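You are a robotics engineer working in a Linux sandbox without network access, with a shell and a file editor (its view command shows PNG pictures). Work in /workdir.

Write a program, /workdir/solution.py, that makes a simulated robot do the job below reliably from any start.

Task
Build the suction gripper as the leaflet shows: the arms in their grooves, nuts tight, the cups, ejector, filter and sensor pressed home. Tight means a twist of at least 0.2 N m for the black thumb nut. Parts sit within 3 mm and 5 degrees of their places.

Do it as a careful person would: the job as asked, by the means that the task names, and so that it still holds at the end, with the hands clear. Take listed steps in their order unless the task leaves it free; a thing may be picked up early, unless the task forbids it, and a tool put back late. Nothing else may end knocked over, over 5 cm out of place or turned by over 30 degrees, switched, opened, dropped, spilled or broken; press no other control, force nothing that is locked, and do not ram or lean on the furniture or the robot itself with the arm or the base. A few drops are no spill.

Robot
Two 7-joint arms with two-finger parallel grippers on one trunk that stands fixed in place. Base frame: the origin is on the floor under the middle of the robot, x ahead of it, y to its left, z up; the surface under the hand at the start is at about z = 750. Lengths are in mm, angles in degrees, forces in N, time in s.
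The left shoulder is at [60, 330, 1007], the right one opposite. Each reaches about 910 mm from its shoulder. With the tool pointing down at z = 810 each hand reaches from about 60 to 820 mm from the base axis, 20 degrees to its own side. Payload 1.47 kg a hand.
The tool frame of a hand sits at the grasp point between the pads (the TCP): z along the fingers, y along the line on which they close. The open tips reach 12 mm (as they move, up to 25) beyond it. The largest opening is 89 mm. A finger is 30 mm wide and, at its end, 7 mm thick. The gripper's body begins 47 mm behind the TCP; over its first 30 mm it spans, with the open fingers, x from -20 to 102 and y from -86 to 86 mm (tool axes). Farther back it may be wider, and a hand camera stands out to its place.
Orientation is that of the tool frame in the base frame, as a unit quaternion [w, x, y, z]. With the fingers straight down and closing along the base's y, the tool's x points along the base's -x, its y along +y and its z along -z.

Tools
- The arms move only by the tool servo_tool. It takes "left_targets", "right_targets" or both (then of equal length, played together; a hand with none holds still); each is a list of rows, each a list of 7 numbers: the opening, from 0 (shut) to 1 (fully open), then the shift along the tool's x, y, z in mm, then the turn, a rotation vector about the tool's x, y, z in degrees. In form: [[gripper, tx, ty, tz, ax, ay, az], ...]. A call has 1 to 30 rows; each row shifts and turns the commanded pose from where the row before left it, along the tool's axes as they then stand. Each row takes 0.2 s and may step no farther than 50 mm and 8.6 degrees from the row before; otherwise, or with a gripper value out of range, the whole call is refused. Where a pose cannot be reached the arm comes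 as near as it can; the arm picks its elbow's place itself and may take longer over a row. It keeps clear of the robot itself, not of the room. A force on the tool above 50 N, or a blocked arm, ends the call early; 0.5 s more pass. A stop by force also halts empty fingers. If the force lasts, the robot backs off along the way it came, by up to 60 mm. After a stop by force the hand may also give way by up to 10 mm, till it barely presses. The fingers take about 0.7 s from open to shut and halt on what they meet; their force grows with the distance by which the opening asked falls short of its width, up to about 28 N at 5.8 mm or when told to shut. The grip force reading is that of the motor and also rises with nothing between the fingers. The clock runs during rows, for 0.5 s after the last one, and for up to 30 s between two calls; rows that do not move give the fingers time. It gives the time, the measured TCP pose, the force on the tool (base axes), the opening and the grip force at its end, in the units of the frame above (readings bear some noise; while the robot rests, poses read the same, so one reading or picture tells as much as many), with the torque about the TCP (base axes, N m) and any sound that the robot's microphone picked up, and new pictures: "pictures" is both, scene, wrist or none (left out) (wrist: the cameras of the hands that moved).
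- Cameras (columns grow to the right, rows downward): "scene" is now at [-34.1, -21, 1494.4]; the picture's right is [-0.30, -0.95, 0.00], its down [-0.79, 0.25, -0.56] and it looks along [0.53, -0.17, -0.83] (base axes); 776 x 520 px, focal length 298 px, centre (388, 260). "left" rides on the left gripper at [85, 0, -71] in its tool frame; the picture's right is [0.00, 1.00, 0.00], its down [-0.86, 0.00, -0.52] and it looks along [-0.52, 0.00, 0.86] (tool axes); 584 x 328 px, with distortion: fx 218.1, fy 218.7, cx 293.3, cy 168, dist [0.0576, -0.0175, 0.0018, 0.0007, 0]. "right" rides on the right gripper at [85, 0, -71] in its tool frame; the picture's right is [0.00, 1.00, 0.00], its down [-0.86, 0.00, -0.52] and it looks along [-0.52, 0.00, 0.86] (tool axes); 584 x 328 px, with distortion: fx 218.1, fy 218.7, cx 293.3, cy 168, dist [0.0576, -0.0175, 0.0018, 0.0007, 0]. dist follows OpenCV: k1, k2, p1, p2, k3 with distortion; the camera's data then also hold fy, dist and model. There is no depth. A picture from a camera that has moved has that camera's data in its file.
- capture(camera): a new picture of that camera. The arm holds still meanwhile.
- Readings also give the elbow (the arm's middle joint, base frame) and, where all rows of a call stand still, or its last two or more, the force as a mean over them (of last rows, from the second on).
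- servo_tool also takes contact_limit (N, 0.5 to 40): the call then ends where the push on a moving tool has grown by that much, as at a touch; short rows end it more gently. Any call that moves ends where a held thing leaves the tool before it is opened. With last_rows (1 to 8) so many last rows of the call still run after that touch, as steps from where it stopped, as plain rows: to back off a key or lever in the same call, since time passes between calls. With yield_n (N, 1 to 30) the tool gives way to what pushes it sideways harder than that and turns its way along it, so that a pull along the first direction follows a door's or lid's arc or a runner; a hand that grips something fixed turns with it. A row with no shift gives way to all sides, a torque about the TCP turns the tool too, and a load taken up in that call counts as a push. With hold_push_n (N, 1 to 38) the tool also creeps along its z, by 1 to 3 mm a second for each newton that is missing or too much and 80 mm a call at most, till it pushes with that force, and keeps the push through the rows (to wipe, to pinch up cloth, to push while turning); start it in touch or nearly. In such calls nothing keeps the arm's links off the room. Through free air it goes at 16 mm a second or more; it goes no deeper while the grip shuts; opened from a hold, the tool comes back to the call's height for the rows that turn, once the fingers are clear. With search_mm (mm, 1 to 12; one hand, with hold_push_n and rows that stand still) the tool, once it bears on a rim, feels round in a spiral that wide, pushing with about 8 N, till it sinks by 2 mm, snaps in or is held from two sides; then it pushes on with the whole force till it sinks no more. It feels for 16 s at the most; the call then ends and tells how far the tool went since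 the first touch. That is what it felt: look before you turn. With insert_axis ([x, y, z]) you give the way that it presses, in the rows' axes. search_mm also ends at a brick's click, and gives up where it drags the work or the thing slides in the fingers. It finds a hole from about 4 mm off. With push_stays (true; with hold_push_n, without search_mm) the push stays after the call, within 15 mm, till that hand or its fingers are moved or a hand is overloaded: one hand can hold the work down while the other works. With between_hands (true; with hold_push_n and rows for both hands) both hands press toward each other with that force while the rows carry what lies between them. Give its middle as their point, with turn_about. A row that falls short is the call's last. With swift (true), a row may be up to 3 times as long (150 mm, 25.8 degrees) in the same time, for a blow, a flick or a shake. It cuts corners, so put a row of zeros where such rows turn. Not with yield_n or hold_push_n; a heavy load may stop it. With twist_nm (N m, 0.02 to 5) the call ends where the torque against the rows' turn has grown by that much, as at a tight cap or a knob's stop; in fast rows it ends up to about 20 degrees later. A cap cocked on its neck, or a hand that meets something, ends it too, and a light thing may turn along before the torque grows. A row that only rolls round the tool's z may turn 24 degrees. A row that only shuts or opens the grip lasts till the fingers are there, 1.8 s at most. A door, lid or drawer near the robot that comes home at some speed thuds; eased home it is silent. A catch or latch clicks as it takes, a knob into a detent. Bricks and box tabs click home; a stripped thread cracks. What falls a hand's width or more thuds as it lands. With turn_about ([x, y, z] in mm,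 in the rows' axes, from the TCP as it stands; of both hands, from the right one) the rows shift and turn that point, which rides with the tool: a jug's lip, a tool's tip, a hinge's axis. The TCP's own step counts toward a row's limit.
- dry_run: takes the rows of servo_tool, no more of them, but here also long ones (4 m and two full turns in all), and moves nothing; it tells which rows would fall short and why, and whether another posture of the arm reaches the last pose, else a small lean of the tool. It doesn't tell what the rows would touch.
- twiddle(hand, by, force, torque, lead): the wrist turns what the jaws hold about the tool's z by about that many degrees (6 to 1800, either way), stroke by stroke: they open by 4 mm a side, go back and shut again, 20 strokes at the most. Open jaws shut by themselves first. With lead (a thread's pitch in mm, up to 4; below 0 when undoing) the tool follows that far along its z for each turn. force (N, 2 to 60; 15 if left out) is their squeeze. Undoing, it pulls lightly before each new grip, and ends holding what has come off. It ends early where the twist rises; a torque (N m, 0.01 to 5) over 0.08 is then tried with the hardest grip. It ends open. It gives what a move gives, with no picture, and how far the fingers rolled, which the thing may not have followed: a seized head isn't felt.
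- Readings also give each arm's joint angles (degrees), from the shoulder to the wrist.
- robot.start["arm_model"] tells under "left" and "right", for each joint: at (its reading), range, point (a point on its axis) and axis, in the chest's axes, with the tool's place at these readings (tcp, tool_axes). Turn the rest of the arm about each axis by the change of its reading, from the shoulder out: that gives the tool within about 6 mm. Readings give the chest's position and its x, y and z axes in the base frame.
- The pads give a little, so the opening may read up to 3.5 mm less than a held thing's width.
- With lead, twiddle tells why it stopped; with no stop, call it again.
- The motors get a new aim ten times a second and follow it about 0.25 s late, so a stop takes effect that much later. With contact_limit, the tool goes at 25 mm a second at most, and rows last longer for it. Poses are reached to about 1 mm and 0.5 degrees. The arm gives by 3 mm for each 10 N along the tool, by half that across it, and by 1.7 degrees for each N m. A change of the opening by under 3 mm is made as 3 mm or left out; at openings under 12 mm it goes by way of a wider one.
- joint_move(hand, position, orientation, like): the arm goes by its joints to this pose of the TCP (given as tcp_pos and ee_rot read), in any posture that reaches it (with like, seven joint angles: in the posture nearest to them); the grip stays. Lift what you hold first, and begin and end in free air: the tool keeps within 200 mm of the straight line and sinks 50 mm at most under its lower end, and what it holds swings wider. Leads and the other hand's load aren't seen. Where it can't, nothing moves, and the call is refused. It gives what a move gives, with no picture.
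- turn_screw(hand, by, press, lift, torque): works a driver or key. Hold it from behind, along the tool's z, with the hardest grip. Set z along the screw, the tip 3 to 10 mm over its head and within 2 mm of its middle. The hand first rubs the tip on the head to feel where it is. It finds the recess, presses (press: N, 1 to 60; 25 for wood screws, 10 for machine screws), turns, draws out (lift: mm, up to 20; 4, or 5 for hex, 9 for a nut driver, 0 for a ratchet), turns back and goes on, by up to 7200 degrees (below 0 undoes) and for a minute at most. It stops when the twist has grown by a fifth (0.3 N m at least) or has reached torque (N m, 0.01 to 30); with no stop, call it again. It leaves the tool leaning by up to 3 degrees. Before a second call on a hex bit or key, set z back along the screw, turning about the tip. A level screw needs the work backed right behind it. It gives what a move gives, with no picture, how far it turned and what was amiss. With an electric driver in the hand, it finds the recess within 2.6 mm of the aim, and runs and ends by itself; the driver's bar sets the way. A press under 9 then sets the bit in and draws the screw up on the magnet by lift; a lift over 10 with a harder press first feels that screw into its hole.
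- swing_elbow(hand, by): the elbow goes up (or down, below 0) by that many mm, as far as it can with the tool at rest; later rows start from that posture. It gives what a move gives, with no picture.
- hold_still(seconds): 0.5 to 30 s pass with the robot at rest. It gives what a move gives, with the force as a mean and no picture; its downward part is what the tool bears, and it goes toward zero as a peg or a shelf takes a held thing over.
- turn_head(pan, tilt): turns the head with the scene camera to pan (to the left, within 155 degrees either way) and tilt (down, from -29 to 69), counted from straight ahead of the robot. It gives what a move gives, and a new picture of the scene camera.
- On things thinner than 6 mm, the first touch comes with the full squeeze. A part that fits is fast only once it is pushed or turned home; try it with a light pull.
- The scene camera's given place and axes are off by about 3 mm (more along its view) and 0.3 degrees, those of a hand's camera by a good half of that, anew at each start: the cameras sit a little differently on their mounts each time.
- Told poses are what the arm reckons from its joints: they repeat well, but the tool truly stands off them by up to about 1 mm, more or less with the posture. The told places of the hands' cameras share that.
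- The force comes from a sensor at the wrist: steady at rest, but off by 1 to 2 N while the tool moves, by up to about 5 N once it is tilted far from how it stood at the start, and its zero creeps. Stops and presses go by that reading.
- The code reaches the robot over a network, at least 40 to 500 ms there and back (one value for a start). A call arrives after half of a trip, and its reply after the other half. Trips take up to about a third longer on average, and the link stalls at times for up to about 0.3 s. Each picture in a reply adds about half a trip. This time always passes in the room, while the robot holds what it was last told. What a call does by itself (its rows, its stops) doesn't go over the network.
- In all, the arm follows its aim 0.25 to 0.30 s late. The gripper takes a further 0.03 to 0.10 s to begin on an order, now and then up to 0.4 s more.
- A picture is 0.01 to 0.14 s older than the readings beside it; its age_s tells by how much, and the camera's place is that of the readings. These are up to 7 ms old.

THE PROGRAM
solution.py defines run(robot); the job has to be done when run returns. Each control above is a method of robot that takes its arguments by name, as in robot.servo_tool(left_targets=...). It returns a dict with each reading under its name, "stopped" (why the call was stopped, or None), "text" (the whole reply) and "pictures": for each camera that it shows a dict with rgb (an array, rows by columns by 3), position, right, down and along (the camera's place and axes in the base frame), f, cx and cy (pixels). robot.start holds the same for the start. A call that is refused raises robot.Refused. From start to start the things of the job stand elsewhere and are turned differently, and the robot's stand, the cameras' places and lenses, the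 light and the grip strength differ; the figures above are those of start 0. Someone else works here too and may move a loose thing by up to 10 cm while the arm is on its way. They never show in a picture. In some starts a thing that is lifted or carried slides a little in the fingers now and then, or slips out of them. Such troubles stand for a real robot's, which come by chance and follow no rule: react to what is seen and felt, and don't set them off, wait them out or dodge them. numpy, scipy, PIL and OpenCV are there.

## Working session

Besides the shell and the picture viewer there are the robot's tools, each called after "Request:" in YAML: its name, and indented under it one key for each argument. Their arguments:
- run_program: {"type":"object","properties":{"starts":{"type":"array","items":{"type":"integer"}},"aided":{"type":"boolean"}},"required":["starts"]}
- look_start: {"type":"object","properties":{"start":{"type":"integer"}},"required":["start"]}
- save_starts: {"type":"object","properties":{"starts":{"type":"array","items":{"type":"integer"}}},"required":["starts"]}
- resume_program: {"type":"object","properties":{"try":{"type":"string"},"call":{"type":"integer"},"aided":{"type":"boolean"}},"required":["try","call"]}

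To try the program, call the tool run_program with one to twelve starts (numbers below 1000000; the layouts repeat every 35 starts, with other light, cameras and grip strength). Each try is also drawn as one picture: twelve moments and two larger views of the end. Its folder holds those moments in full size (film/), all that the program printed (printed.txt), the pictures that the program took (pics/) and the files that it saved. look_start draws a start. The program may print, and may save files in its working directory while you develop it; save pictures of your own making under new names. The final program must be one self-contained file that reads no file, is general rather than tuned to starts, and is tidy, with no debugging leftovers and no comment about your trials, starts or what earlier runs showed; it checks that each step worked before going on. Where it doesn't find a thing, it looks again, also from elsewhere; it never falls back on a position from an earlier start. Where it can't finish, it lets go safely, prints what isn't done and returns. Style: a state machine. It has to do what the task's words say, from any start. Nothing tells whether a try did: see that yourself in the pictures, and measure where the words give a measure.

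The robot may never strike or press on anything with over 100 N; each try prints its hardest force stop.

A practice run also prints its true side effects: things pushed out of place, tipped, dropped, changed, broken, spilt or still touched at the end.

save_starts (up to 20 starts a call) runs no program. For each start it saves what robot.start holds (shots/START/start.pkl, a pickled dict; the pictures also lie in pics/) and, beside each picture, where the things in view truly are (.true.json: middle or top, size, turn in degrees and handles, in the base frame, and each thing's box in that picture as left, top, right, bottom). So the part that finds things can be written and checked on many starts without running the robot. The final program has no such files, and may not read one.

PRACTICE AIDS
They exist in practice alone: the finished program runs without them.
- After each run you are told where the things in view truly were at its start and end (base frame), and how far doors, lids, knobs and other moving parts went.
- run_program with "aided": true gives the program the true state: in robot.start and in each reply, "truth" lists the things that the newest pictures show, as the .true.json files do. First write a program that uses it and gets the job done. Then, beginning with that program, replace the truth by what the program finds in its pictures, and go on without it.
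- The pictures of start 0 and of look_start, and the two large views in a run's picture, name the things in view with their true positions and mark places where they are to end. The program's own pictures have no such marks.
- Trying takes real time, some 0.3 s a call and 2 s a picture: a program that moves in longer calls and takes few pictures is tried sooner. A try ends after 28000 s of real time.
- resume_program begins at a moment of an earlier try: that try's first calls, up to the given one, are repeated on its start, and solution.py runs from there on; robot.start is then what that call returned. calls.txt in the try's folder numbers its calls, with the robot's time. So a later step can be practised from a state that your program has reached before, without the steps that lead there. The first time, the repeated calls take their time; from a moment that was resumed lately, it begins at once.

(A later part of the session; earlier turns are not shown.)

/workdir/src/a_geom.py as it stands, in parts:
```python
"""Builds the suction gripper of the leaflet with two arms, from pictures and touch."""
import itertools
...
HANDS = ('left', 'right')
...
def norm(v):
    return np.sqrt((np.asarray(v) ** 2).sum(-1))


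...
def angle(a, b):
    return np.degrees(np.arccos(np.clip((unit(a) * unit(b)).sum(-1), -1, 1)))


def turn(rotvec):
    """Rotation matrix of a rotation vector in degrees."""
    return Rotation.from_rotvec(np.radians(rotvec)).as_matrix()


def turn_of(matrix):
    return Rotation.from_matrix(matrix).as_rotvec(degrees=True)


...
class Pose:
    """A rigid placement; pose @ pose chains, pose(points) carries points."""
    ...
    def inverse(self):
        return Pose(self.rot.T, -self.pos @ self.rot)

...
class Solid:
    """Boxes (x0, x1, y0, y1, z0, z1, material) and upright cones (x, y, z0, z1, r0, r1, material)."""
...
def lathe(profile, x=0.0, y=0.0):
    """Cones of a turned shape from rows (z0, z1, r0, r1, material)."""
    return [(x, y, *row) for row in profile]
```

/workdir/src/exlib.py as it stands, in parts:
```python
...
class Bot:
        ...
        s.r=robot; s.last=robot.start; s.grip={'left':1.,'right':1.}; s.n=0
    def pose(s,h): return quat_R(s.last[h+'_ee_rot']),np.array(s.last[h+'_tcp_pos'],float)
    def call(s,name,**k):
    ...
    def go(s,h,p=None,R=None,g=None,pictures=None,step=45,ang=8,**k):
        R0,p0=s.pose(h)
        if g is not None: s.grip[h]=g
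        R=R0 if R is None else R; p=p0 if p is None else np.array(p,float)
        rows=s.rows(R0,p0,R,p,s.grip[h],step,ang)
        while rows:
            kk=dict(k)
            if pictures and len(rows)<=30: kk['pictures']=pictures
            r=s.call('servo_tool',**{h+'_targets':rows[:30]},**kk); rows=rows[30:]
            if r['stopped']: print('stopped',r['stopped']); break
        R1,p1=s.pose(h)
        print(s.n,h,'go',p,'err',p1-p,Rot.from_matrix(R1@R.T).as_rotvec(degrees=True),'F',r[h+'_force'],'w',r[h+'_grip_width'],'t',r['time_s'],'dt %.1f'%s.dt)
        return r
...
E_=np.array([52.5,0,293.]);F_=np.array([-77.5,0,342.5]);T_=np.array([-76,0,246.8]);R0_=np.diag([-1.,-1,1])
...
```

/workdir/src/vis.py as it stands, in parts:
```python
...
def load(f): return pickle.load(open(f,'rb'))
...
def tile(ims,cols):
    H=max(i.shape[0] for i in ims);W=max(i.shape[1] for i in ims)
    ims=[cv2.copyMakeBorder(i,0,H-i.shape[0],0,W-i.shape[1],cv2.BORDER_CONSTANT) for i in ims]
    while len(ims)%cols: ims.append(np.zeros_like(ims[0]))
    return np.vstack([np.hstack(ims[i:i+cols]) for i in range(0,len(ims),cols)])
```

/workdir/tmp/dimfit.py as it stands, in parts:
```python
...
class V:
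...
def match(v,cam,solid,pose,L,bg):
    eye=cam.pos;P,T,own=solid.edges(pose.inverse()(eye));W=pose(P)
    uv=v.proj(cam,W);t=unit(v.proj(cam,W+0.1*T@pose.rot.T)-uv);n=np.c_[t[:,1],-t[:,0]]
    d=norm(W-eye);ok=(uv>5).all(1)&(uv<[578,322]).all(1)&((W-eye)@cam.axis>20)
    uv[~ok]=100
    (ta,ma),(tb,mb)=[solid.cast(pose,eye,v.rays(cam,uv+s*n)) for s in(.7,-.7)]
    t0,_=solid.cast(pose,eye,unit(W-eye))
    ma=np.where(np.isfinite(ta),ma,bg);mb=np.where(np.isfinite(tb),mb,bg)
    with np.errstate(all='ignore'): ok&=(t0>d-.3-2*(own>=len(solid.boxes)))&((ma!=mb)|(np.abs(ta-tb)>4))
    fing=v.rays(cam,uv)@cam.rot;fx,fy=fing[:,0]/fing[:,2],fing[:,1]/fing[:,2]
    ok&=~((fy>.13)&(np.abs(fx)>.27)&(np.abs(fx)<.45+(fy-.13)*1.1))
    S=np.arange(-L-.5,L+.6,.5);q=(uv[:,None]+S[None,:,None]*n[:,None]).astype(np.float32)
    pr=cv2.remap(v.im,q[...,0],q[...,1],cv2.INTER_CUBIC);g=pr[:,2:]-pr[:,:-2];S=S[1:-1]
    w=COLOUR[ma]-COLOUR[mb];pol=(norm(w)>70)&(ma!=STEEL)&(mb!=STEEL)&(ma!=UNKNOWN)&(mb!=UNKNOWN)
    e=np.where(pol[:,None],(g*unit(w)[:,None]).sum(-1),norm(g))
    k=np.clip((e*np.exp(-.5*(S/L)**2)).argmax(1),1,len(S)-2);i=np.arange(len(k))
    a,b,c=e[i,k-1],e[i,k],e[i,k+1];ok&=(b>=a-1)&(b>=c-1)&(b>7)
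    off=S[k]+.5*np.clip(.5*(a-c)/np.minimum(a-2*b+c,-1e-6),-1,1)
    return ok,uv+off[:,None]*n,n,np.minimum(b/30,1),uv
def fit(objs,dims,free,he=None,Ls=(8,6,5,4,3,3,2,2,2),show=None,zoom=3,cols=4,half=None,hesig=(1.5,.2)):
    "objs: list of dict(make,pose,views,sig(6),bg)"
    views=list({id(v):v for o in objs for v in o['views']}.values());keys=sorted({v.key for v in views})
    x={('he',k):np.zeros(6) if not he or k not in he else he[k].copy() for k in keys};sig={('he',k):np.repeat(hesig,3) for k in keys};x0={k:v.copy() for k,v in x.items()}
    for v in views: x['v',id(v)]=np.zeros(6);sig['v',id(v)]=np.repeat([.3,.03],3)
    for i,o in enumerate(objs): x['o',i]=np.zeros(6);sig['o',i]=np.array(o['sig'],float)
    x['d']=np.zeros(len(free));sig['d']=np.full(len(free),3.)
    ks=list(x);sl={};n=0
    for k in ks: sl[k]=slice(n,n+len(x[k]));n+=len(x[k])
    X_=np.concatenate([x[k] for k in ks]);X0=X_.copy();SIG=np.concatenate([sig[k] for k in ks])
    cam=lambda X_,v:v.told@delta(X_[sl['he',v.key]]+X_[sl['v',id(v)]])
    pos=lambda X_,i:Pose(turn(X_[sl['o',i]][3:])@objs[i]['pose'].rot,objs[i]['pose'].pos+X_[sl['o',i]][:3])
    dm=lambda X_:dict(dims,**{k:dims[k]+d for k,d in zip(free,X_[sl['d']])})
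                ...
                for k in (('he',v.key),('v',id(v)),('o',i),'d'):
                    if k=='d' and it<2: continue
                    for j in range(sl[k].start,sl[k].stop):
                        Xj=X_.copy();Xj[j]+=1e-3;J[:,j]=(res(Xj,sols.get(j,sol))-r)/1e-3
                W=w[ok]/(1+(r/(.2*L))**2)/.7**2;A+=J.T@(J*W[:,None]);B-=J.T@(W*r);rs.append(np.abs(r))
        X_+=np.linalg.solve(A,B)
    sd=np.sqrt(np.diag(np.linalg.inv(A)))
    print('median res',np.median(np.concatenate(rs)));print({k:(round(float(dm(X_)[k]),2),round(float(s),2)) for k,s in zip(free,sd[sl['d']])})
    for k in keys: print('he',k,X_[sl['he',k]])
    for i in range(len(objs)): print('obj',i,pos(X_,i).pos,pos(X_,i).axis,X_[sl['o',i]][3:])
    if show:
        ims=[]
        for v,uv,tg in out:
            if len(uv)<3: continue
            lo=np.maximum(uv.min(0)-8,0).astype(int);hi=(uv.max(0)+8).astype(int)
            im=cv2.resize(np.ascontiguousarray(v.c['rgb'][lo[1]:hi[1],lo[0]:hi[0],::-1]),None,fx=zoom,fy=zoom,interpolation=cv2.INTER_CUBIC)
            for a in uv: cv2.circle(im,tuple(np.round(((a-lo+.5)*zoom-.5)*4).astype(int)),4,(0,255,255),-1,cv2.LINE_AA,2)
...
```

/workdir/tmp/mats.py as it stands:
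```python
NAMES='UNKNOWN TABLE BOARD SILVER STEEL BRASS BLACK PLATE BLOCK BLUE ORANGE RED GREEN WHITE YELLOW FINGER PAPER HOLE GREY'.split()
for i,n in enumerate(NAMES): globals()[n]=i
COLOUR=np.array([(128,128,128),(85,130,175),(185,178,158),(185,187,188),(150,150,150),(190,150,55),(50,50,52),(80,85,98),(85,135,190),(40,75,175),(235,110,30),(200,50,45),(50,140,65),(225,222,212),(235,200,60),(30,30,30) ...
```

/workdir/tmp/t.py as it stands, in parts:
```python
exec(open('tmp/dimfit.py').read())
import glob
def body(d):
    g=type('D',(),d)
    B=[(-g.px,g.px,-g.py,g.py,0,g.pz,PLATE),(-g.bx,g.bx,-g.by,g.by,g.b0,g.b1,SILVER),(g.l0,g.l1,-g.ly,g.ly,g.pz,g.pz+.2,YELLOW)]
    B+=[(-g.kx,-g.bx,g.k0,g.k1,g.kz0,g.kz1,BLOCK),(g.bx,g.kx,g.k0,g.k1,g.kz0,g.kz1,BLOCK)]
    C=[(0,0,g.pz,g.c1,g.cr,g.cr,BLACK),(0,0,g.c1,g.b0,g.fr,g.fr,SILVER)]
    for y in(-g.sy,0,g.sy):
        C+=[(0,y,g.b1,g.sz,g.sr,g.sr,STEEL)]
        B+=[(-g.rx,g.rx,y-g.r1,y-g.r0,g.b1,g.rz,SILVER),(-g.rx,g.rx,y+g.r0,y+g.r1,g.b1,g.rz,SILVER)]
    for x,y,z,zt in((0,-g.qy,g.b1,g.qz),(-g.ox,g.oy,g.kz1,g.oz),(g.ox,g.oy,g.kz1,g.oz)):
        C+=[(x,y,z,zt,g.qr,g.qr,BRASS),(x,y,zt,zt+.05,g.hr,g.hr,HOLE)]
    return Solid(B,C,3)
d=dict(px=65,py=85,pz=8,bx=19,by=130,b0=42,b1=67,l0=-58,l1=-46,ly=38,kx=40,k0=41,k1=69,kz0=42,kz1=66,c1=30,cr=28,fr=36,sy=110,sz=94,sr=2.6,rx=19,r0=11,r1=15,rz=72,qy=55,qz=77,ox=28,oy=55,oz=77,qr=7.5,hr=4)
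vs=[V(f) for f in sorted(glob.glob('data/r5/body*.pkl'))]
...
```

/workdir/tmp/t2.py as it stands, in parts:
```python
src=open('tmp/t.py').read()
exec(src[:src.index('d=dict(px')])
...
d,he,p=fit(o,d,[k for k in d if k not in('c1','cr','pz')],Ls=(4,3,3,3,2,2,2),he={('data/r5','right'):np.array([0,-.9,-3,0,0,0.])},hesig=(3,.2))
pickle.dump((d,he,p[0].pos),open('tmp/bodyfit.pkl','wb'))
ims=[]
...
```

View /workdir/tmp/g.png

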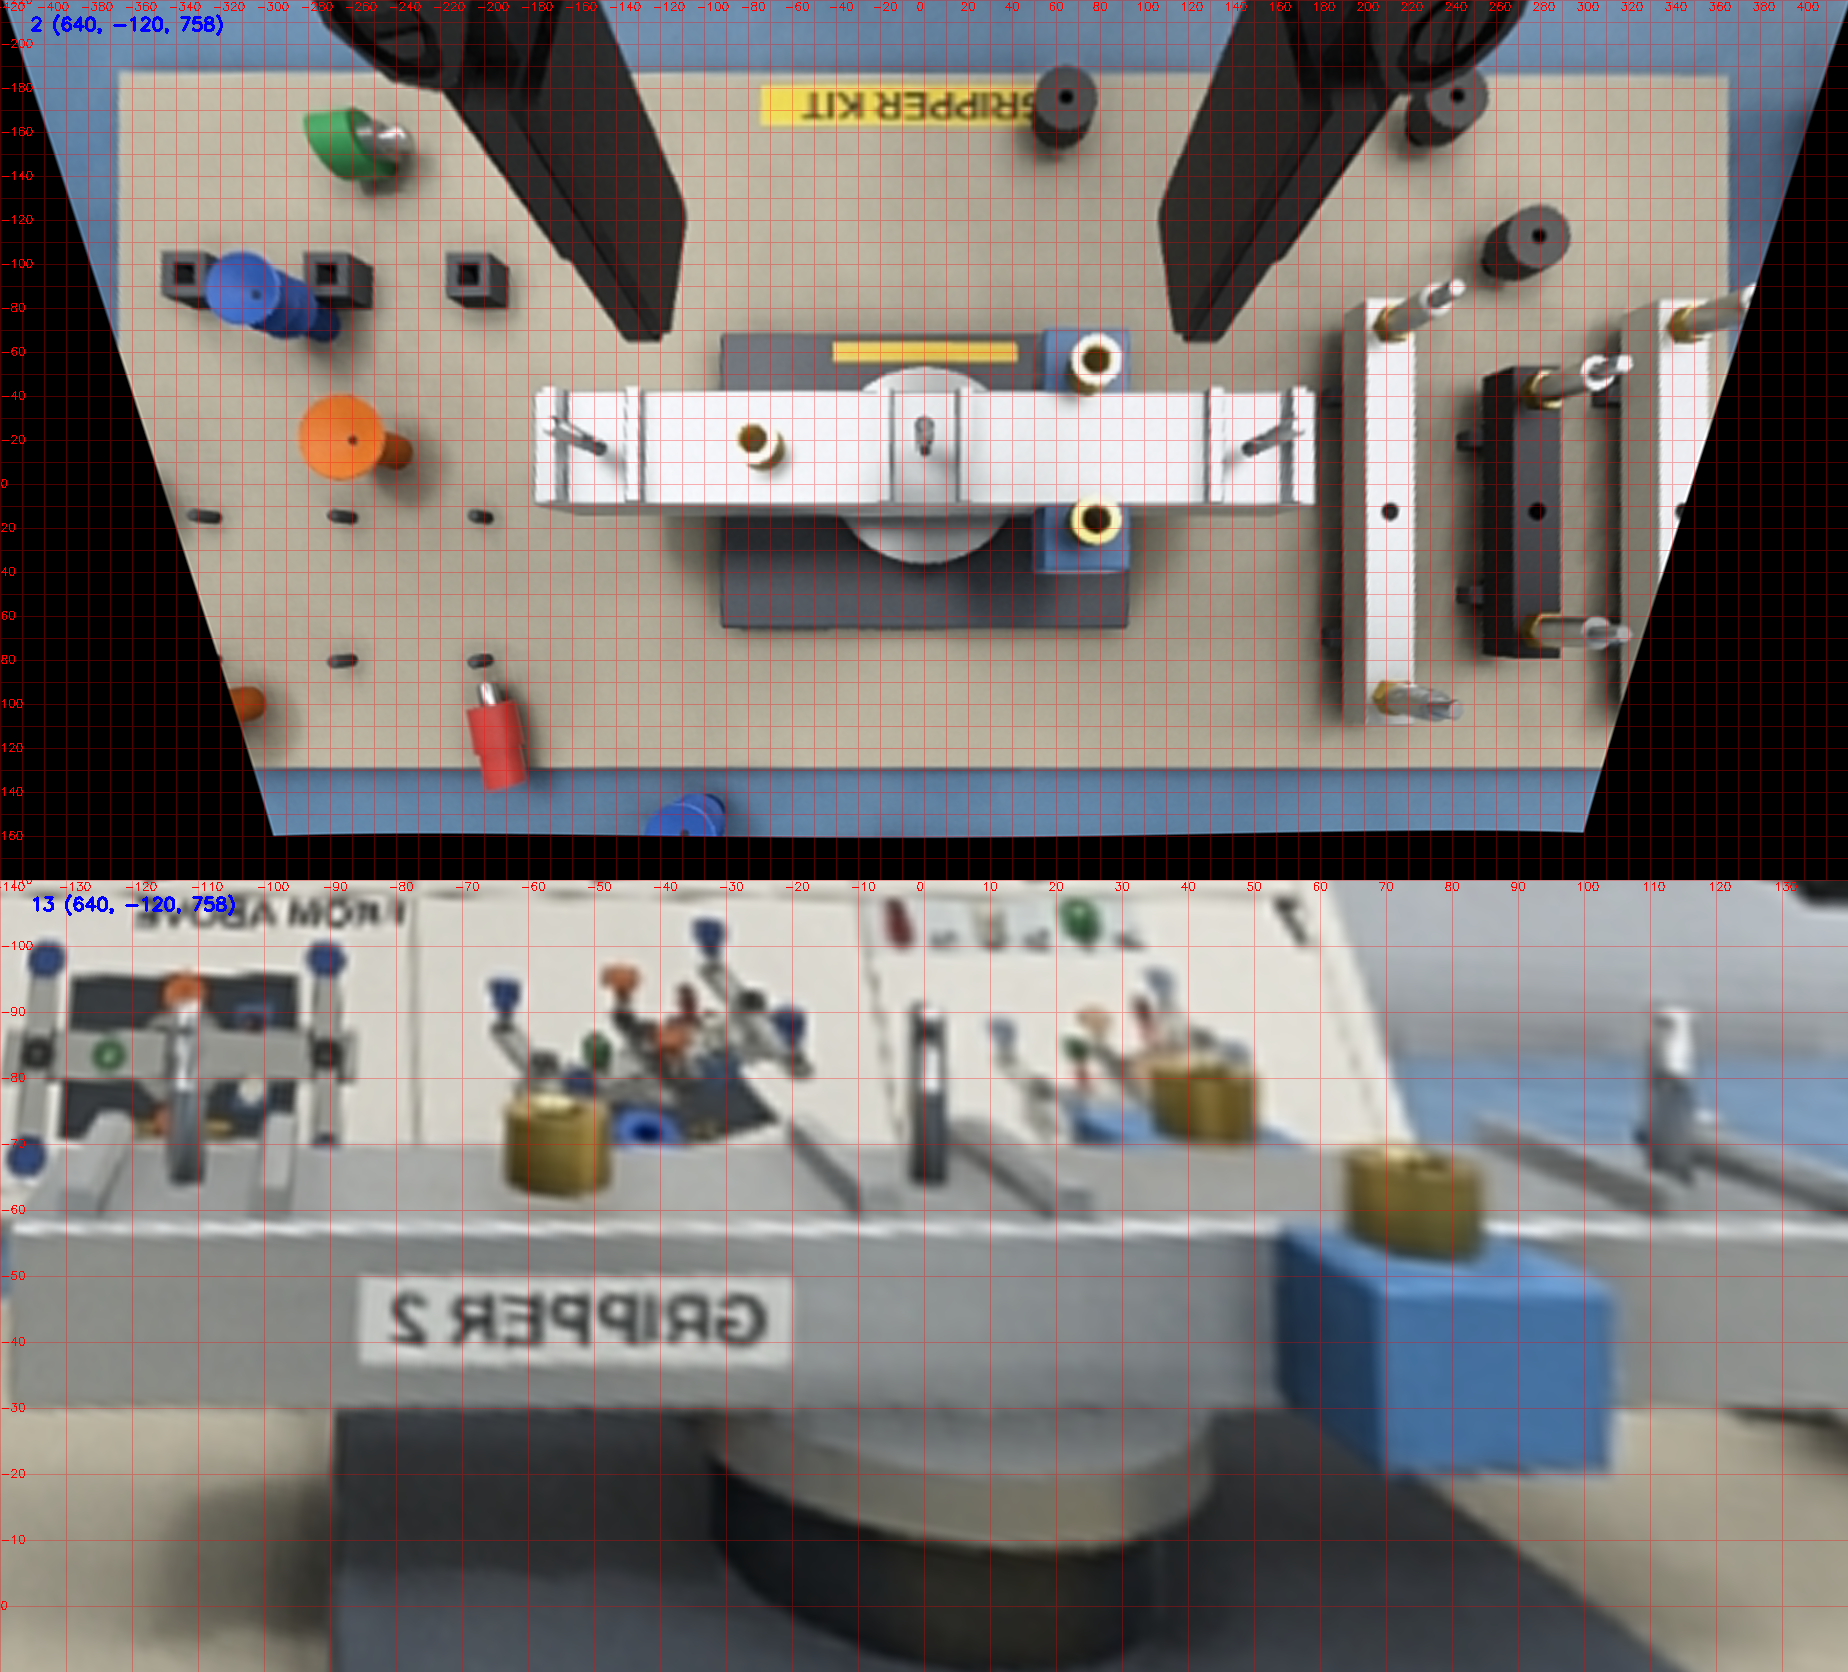

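```bash
cd /workdir; cat > tmp/t3.py <<'E'
exec(open('src/vis.py').read())
ims=[]
for n in ('1','0.5','0.25','0'):
    c=load(f'data/r5/g_own{n}.pkl');im=c['rgb'][150:328,130:456,::-1];im=(255*(im/255.)**.55).astype(np.uint8);ims.append(cv2.resize(im,None,fx=3,fy=3,interpolation=cv2.INTER_CUBIC))
cv2.imwrite('tmp/g.png',tile(ims,2))
E
rm tmp/g.png; python3 tmp/t3.py
```

```text
(no output)
```

View /workdir/tmp/g.png

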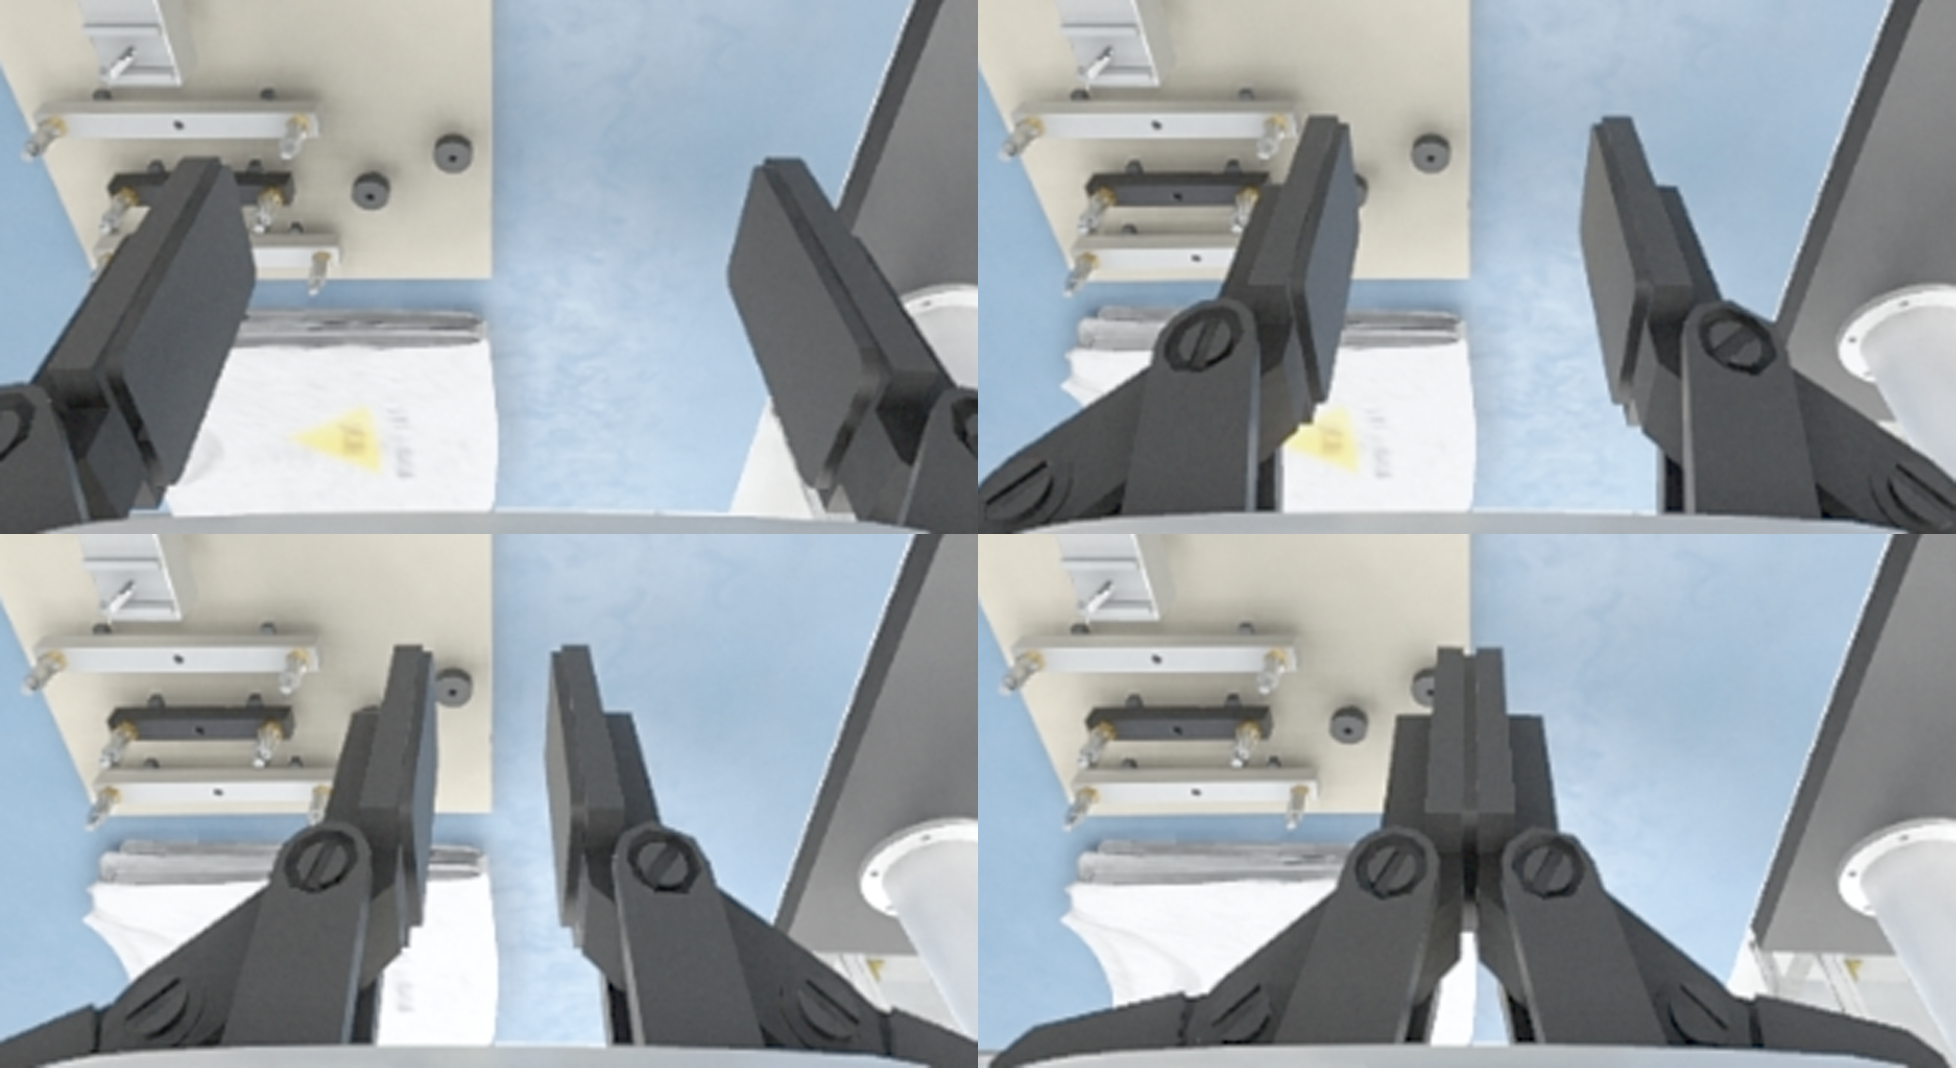

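```bash
cd /workdir; cat > tmp/t3.py <<'E'
src=open('tmp/dimfit.py').read().replace("    ok&=~((fy>.13)","    ok&=(W-pose.pos)@pose.rot[:,2]>solid.zmin\n    if 0: ok&=~((fy>.13)")
exec(src)
import os
def fing(w):
    def mk(d):
        g=type('D',(),d);tip=g.tz+55*np.sqrt(1-((w/2-9)/55)**2);B=[]
        for s in(1,-1):
            for hx,a,b,z0,z1 in((g.ax,g.a0,g.a1,-38,g.az),(g.bx,g.a1,g.b1,-39,0),(g.cx,g.b1,g.c1,-50,g.cz)):
                B.append((-hx,hx,*sorted((s*(w/2+a),s*(w/2+b))),tip+z0,tip+z1,FINGER))
        S=Solid(B,(),1.5);S.zmin=tip-30;return S
    return mk
d=dict(tz=-29.6,ax=15,a0=0,a1=1.6,az=-1,bx=15.5,b1=6.5,cx=8,c1=13,cz=-12)
objs=[]
def add(v,w,tool):
    objs.append(dict(make=fing(w),pose=tool,views=[v],sig=[1e-3]*6,bg=WHITE))
for s in range(0,35):
    st=load(f'shots/{s}/start.pkl')
    for h in HANDS:
        os.makedirs(f'data/s{s}',exist_ok=True);pickle.dump(dict(st['pictures'][h],cam=h),open(f'data/s{s}/{h}.pkl','wb'))
        v=V(f'data/s{s}/{h}.pkl');q=st[h+'_ee_rot'];tool=Pose(Rotation.from_quat(np.roll(q,-1)).as_matrix(),st[h+'_tcp_pos'])
        if s<3: m=tool.inverse()@v.told;print(m.pos,m.rot.T.ravel()*100)
        add(v,st[h+'_grip_width'],tool)
for n in ('1','0.5','0.25','0'):
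    v=V(f'data/r5/g_own{n}.pkl');R,p,w=v.c['pose_right'];add(v,w,Pose(R,p));print(w)
import io,contextlib
f=io.StringIO()
with contextlib.redirect_stdout(f): d,he,p=fit(objs[-4:]+objs[:-4],d,[k for k in d if k not in('a0','tz')],Ls=(9,7,5,4,3,2,2,2),hesig=(2.5,.2),show='tmp/g.png',half=8,zoom=3,cols=2)
print(''.join(f.getvalue().splitlines(1)[:3]));H=np.array(list(he.values()));print(H.mean(0),H.std(0),np.abs(H).max(0), he['data/s8','right'],he['data/s8','left'])
E
rm tmp/g.png; time python3 tmp/t3.py
```

```text
[ 85.1   0.2 -71.5] [  0.12 100.     0.07 -85.55   0.14 -51.78 -51.78   0.    85.55]
[ 84.5   0.2 -70.7] [ -0.05 100.     0.15 -85.54   0.04 -51.8  -51.8   -0.16  85.54]
[ 84.6   0.2 -71.7] [  0.17 100.    -0.19 -85.62   0.05 -51.67 -51.67   0.25  85.62]
[ 84.9  -0.7 -70.9] [  0.14 100.    -0.17 -85.54   0.03 -51.79 -51.79   0.21  85.54]
[ 84.94  -0.23 -71.33] [ -0.02 100.     0.   -85.59  -0.02 -51.71 -51.71  -0.01  85.59]
[ 85.5   0.2 -70.9] [  0.08 100.     0.03 -85.59   0.08 -51.72 -51.72   0.01  85.59]
88.8
44.8
21.8
0.0
median res 0.10255260612580477
{'ax': (13.78, 0.02), 'a1': (1.05, 0.02), 'az': (0.61, 0.04), 'bx': (16.11, 0.03), 'b1': (7.23, 0.03), 'cx': (8.43, 0.17), 'c1': (13.91, 0.13), 'cz': (-9.45, 0.17)}
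he ('data/r5', 'right') [ 0.53 -0.51 -3.05  0.   -0.01  0.01]

[ 0.09 -1.66  2.15  0.06  0.02 -0.  ] [1.12 0.91 2.13 0.03 0.04 0.09] [3.28 3.5  7.67 0.12 0.11 0.22] [ 0.41 -1.3  -3.4   0.05 -0.01 -0.05] [ 2.14 -3.15  1.2   0.09  0.11 -0.04]
real	0m23.948s
user	0m39.463s
sys	0m0.670s
```

```bash
cd /workdir; cat > tmp/t4.py <<'E'
exec(open('tmp/dimfit.py').read())
import glob
for pat in ('data/r5/body*.pkl','runs/006_start0/*.pkl','runs/006_start23/*.pkl'):
  M={'left':[],'right':[]}
  for f in sorted(glob.glob(pat)):
    v=V(f);R,p,w=v.c['pose_'+v.c['cam']];m=Pose(R,p).inverse()@v.told
    M[v.c['cam']].append(np.r_[m.pos,turn_of(m.rot@np.array([[0,1,0],[-.8554,0,-.518],[-.518,0,.8554]]))])
  for h in M:
    if M[h]: print(pat,h,len(M[h]),np.median(M[h],0),np.std(M[h],0)); 
print(np.array(M['right'])[:8])
E
python3 tmp/t4.py
```

```text
data/r5/body*.pkl right 13 [ 84.89  -0.31 -70.86   0.07   0.07  -0.01] [0.39 0.57 0.34 0.11 0.1  0.05]
runs/006_start0/*.pkl left 5 [ 85.03  -0.1  -71.45   0.04  -0.02  -0.05] [0.48 0.22 0.35 0.11 0.02 0.08]
runs/006_start0/*.pkl right 9 [ 85.13   0.24 -70.4    0.01   0.08  -0.05] [0.26 0.35 0.22 0.06 0.07 0.12]
runs/006_start23/*.pkl right 23 [ 85.09   0.11 -70.67   0.01   0.05  -0.  ] [0.47 0.34 0.32 0.08 0.06 0.06]
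[[ 85.48  -0.5  -70.54  -0.09   0.06  -0.02]
 [ 85.06   0.52 -70.89   0.01  -0.    -0.01]
 [ 85.24  -0.66 -70.41  -0.09   0.05  -0.06]
 [ 84.17   0.08 -70.71   0.08   0.11  -0.01]
 [ 84.82   0.68 -71.08  -0.07  -0.    -0.04]
 [ 85.39   0.1  -70.71  -0.01   0.04   0.18]
 [ 84.02  -0.02 -70.46   0.08   0.08   0.11]
 [ 85.55  -0.06 -70.84  -0.13   0.01   0.02]]
```

```bash
cd /workdir; cat > tmp/t4.py <<'E'
src=open('tmp/t.py').read()
exec(open('tmp/dimfit.py').read().replace("np.repeat([.3,.03],3)","np.repeat([1,.2],3)").replace("    for k in keys: print('he'","    E_=np.array([X_[sl['v',id(v)]] for v in views]);print('view sd',E_.std(0));print(E_[:6])\n    for k in keys: print('he'"))
import glob
exec(src[src.index('def body'):src.index('d=dict(px')])
d,he,pp=load('tmp/bodyfit.pkl')
MOUNT=Pose(np.array([[0,1,0],[-.8554,0,-.518],[-.518,0,.8554]]).T,(85,0,-70.8))
for mode in (0,1):
  vs=[V(f) for f in sorted(glob.glob('data/r5/body*.pkl'))]
  if mode:
    for v in vs: v.told=Pose(*v.c['pose_right'][:2])@MOUNT
  o=[dict(make=body,pose=Pose(None,pp),views=vs,sig=(3,3,3,.1,.1,.3),bg=BOARD)]
  fit(o,d,[],Ls=(4,3,2,2,2),he=he,hesig=(3,.2))
E
python3 tmp/t4.py
```

```text
median res 0.1925824272845177
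{}
view sd [0.23 0.31 0.22 0.12 0.05 0.05]
[[ 0.23 -0.43 -0.06 -0.1  -0.02  0.04]
 [-0.04 -0.01 -0.36  0.11 -0.01 -0.  ]
 [ 0.17  0.36  0.16  0.16 -0.07 -0.03]
 [-0.39 -0.24 -0.38 -0.02  0.03  0.04]
 [ 0.1   0.38 -0.19 -0.05 -0.03 -0.01]
 [-0.2  -0.01 -0.12 -0.11  0.04  0.1 ]]
he ('data/r5', 'right') [ 0.06  0.36 -5.31 -0.11 -0.05 -0.06]
obj 0 [ 640.64 -120.78  760.38] [-0.  0.  1.] [-0.11 -0.15 -0.06]
median res 0.19304597359624914
{}
view sd [0.19 0.36 0.32 0.09 0.05 0.07]
[[ 0.1  -0.46 -0.33 -0.02 -0.03  0.02]
 [ 0.13  0.24 -0.32  0.07 -0.02  0.03]
 [ 0.02  0.59  0.09  0.16 -0.06 -0.02]
 [-0.12 -0.3   0.04 -0.02  0.11  0.09]
 [-0.06 -0.12 -0.02 -0.04 -0.   -0.1 ]
 [-0.49 -0.33 -0.21 -0.08  0.04  0.09]]
he ('data/r5', 'right') [ 0.07  0.46 -5.42 -0.08 -0.04 -0.1 ]
obj 0 [ 640.17 -119.95  760.53] [-0.  0.  1.] [-0.07 -0.1  -0.02]
```

```bash
cd /workdir; sed -i "s/d=dict(tz=-29.6,ax=15,a0=0,a1=1.6,az=-1,bx=15.5,b1=6.5,cx=8,c1=13,cz=-12)/d=dict(tz=-32,ax=13.8,a0=0,a1=1.05,az=0.6,bx=16.1,b1=7.2,cx=8.4,c1=13.9,cz=-9.5)/; s/not in('a0','tz')/not in('a0',)/; s/Ls=(9,7,5,4,3,2,2,2)/Ls=(9,7,5,4,3,2,2,2,2,2)/; /if s<3/d" tmp/t3.py; python3 tmp/t3.py; cat > tmp/t5.py <<'E'
exec(open('tmp/dimfit.py').read())
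import glob
A=load('tmp/truth0.pkl')
def sym(rows): return Solid((),lathe(rows),1.5)
def mk(f):
    return lambda d: f(type('D',(),d))
M={
'red_ejector':(mk(lambda g:sym([(0,g.z1,g.r0,g.r0,STEEL),(g.z1,g.z2,g.r1,g.r1,RED),(g.z2,46,g.r2,g.r2,RED)])),dict(z1=10,z2=31,r0=3.8,r1=9,r2=7.5),46),
'white_filter':(mk(lambda g:sym([(0,g.z1,g.r0,g.r0,STEEL),(g.z1,g.z2,g.r1,g.r1,BLACK),(g.z2,g.z3,g.r2,g.r2,WHITE),(g.z3,43,g.r3,g.r3,WHITE)])),dict(z1=10,z2=15,z3=39,r0=3.8,r1=10.5,r2=10,r3=11),43),
'green_sensor':(mk(lambda g:sym([(0,g.z1,g.r0,g.r0,STEEL),(g.z1,g.z2,g.r1,g.r1,STEEL),(g.z2,34,g.r2,g.r2,GREEN)])),dict(z1=10,z2=15,r0=3.8,r1=7,r2=12),34),
'black_nut':(mk(lambda g:sym([(0,g.z1,g.r0,g.r0,BLACK),(g.z1,19,g.r1,g.r1,BLACK)])),dict(z1=8,r0=6,r1=13),19),
'orange_cup':(mk(lambda g:sym([(0,g.z1,g.r0,g.r0,ORANGE),(g.z1,g.z2,g.r0,g.r1,ORANGE),(g.z2,g.z3,g.r1,g.r2,ORANGE),(g.z3,25,g.r2,g.r2,ORANGE)])),dict(z1=14,z2=18,z3=24,r0=7.5,r1=9,r2=18),25),
'blue_cup':(mk(lambda g:sym([(0,g.z1,g.r0,g.r0,BLUE),(g.z1,g.z2,g.r0,g.r1,BLUE),(g.z2,g.z3,g.r1,g.r2,BLUE),(g.z3,g.z4,g.r2,g.r3,BLUE),(g.z4,g.z5,g.r3,g.r2,BLUE),(g.z5,32,g.r2,g.r4,BLUE)])),dict(z1=12,z2=16,z3=19.5,z4=23,z5=26.5,r0=7,r1=12.5,r2=8,r3=13,r4=15),32)}
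full={'red_ejector':'red ejector','white_filter':'white filter','green_sensor':'green vacuum sensor','black_nut':'black thumb nut','orange_cup':'orange flat cup','blue_cup':'blue bellows cup'}
import io,contextlib,collections,sys
outs=[]
for n,(make,d,H) in M.items():
    G=collections.defaultdict(list)
    for f in sorted(glob.glob(f'runs/006*/{n}_*.pkl')): G[f.rsplit('_',1)[0]].append(f)
    objs=[]
    for k,fs in G.items():
        vs=[V(f) for f in fs];tilt=int(k.split('_')[-1])
        if n=='red_ejector': vs=vs[1:]
        t=[t for t in vs[-1].c['truth'] if t['name']==full[n] and abs(t['tilt']-tilt)<2];t=min(t,key=lambda t:angle(np.array(t['centre'])-vs[-1].told.pos,vs[-1].told.axis));c=np.array(t['centre'])
        best=None
        for az in (range(0,360,20) if 10<tilt<170 else [0]):
            R=turn([0,0,az])@turn([0,tilt,0]);po=Pose(R,c-R[:,2]*H/2);sc=0
            for v in vs:
                ok,tg,nn,w,uv=match(v,v.told,make(d),po,6,TABLE if c[2]<764 else BOARD);sc+=(w*ok*np.exp(-(norm(tg-uv)/4)**2)).sum()
            if best is None or sc>best[0]: best=(sc,po)
        objs.append(dict(make=make,pose=best[1],views=vs,sig=(3,3,3,10,10,10),bg=TABLE if t['foot_top_z'][0]<754 else BOARD))
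    print(n,list(G))
    f=io.StringIO()
    with contextlib.redirect_stdout(f): fit(objs,d,list(d),Ls=(9,8,7,6,5,4,3,3,2,2,2),hesig=(2,.2),show=f'tmp/f_{n}.png',zoom=3,cols=9,half=9)
    print(f.getvalue());outs.append(cv2.imread(f'tmp/f_{n}.png'))
W=max(o.shape[1] for o in outs);cv2.imwrite('tmp/g.png',np.vstack([cv2.copyMakeBorder(o,0,0,0,W-o.shape[1],0) for o in outs]))
E
rm tmp/g.png; python3 tmp/t5.py
```

```text
88.8
44.8
21.8
0.0
median res 0.10027098309972754
{'tz': (-32.44, 0.3), 'ax': (13.8, 0.02), 'a1': (1.05, 0.02), 'az': (0.68, 0.04), 'bx': (16.14, 0.03), 'b1': (7.19, 0.03), 'cx': (8.29, 0.17), 'c1': (14.0, 0.12), 'cz': (-9.26, 0.17)}
he ('data/r5', 'right') [ 0.33  0.89 -5.38 -0.02  0.02  0.01]

[ 0.08 -0.27 -0.16  0.04  0.02 -0.01] [1.12 0.91 2.14 0.03 0.04 0.09] [3.29 2.1  5.71 0.11 0.1  0.2 ] [ 0.4   0.1  -5.71  0.03 -0.01 -0.05] [ 2.15 -1.75 -1.11  0.07  0.1  -0.04]
red_ejector ['runs/006_start23/red_ejector_90']
median res 0.21656833156747485
{'z1': (10.08, 0.21), 'z2': (30.03, 0.19), 'r0': (1.98, 0.11), 'r1': (8.45, 0.06), 'r2': (7.14, 0.07)}
he ('runs/006_start23', 'right') [-0.18  0.39 -1.35 -0.03 -0.02 -0.03]
obj 0 [565.24 -52.07 767.92] [-0.47  0.88 -0.02] [-1.08 -0.63 -1.68]

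white_filter ['runs/006_start23/white_filter_90']
median res 0.12642552999126738
{'z1': (9.72, 0.11), 'z2': (14.7, 0.09), 'z3': (38.89, 0.14), 'r0': (1.6, 0.12), 'r1': (10.78, 0.06), 'r2': (10.31, 0.04), 'r3': (11.03, 0.07)}
he ('runs/006_start23', 'right') [-0.32  0.69 -2.21  0.03  0.    0.03]
obj 0 [ 474.99 -134.49  769.46] [-0.13 -0.99 -0.01] [ 0.34 -0.06  2.47]

green_sensor ['runs/006_start23/green_sensor_90']
median res 0.3711186724297697
{'z1': (9.43, 0.16), 'z2': (15.43, 0.15), 'r0': (3.18, 0.1), 'r1': (6.93, 0.1), 'r2': (11.47, 0.11)}
he ('runs/006_start23', 'right') [-0.23  0.22 -1.49  0.02 -0.04 -0.02]
obj 0 [ 408.68 -248.28  762.22] [ 1.    0.05 -0.01] [-0.    0.68  3.03]

black_nut ['runs/006_start0/black_nut_0', 'runs/006_start11/black_nut_90']
median res 0.15227554091808793
{'z1': (8.11, 0.08), 'r0': (6.75, 0.1), 'r1': (13.63, 0.08)}
he ('runs/006_start0', 'left') [-0.21 -1.    4.36  0.04  0.    0.02]
he ('runs/006_start11', 'left') [-0.96  1.44 -2.49 -0.01 -0.03 -0.01]
obj 0 [298.37  57.13 750.82] [-0.  0.  1.] [-0.19 -0.21 -0.  ]
obj 1 [443.37  31.72 764.81] [-1.   -0.09  0.  ] [0.   0.28 4.93]

orange_cup ['runs/006_start0/orange_cup_0', 'runs/006_start1/orange_cup_67']
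median res 0.20979278432858023
{'z1': (11.99, 0.2), 'z2': (18.07, 0.16), 'z3': (24.99, 0.04), 'r0': (7.83, 0.05), 'r1': (9.07, 0.14), 'r2': (17.83, 0.07)}
he ('runs/006_start0', 'right') [ 0.14  0.46 -2.04 -0.1  -0.01 -0.03]
he ('runs/006_start1', 'right') [ 3.26 -0.63 -1.06 -0.35 -0.12  0.02]
obj 0 [ 571.95 -503.87  756.98] [ 0.02 -0.01  1.  ] [0.5  1.41 0.01]
obj 1 [ 577.69 -492.93  757.84] [-0.03 -0.93  0.38] [ 1.16 -4.05 -9.87]

blue_cup ['runs/006_start1/blue_cup_0', 'runs/006_start23/blue_cup_180', 'runs/006_start23/blue_cup_85']
median res 0.16817436675509684
{'z1': (12.17, 0.23), 'z2': (15.97, 0.1), 'z3': (18.4, 0.36), 'z4': (23.06, 0.12), 'z5': (27.92, 0.21), 'r0': (7.76, 0.08), 'r1': (13.22, 0.08), 'r2': (7.15, 0.33), 'r3': (13.28, 0.08), 'r4': (14.68, 0.09)}
he ('runs/006_start1', 'right') [ 2.81 -0.04  0.   -0.01  0.09  0.02]
he ('runs/006_start23', 'right') [ 0.72  0.88 -1.71 -0.09 -0.09 -0.07]
obj 0 [ 769.34 -157.2   758.21] [-0.  0.  1.] [-0.02 -0.2  -0.  ]
obj 1 [ 824.74 -413.46  783.71] [ 0.02 -0.02 -1.  ] [-1.02 -0.96  0.  ]
obj 2 [ 776.34 -115.64  762.9 ] [ 1.   -0.01  0.09] [ 0.05 -0.18 -0.67]
```

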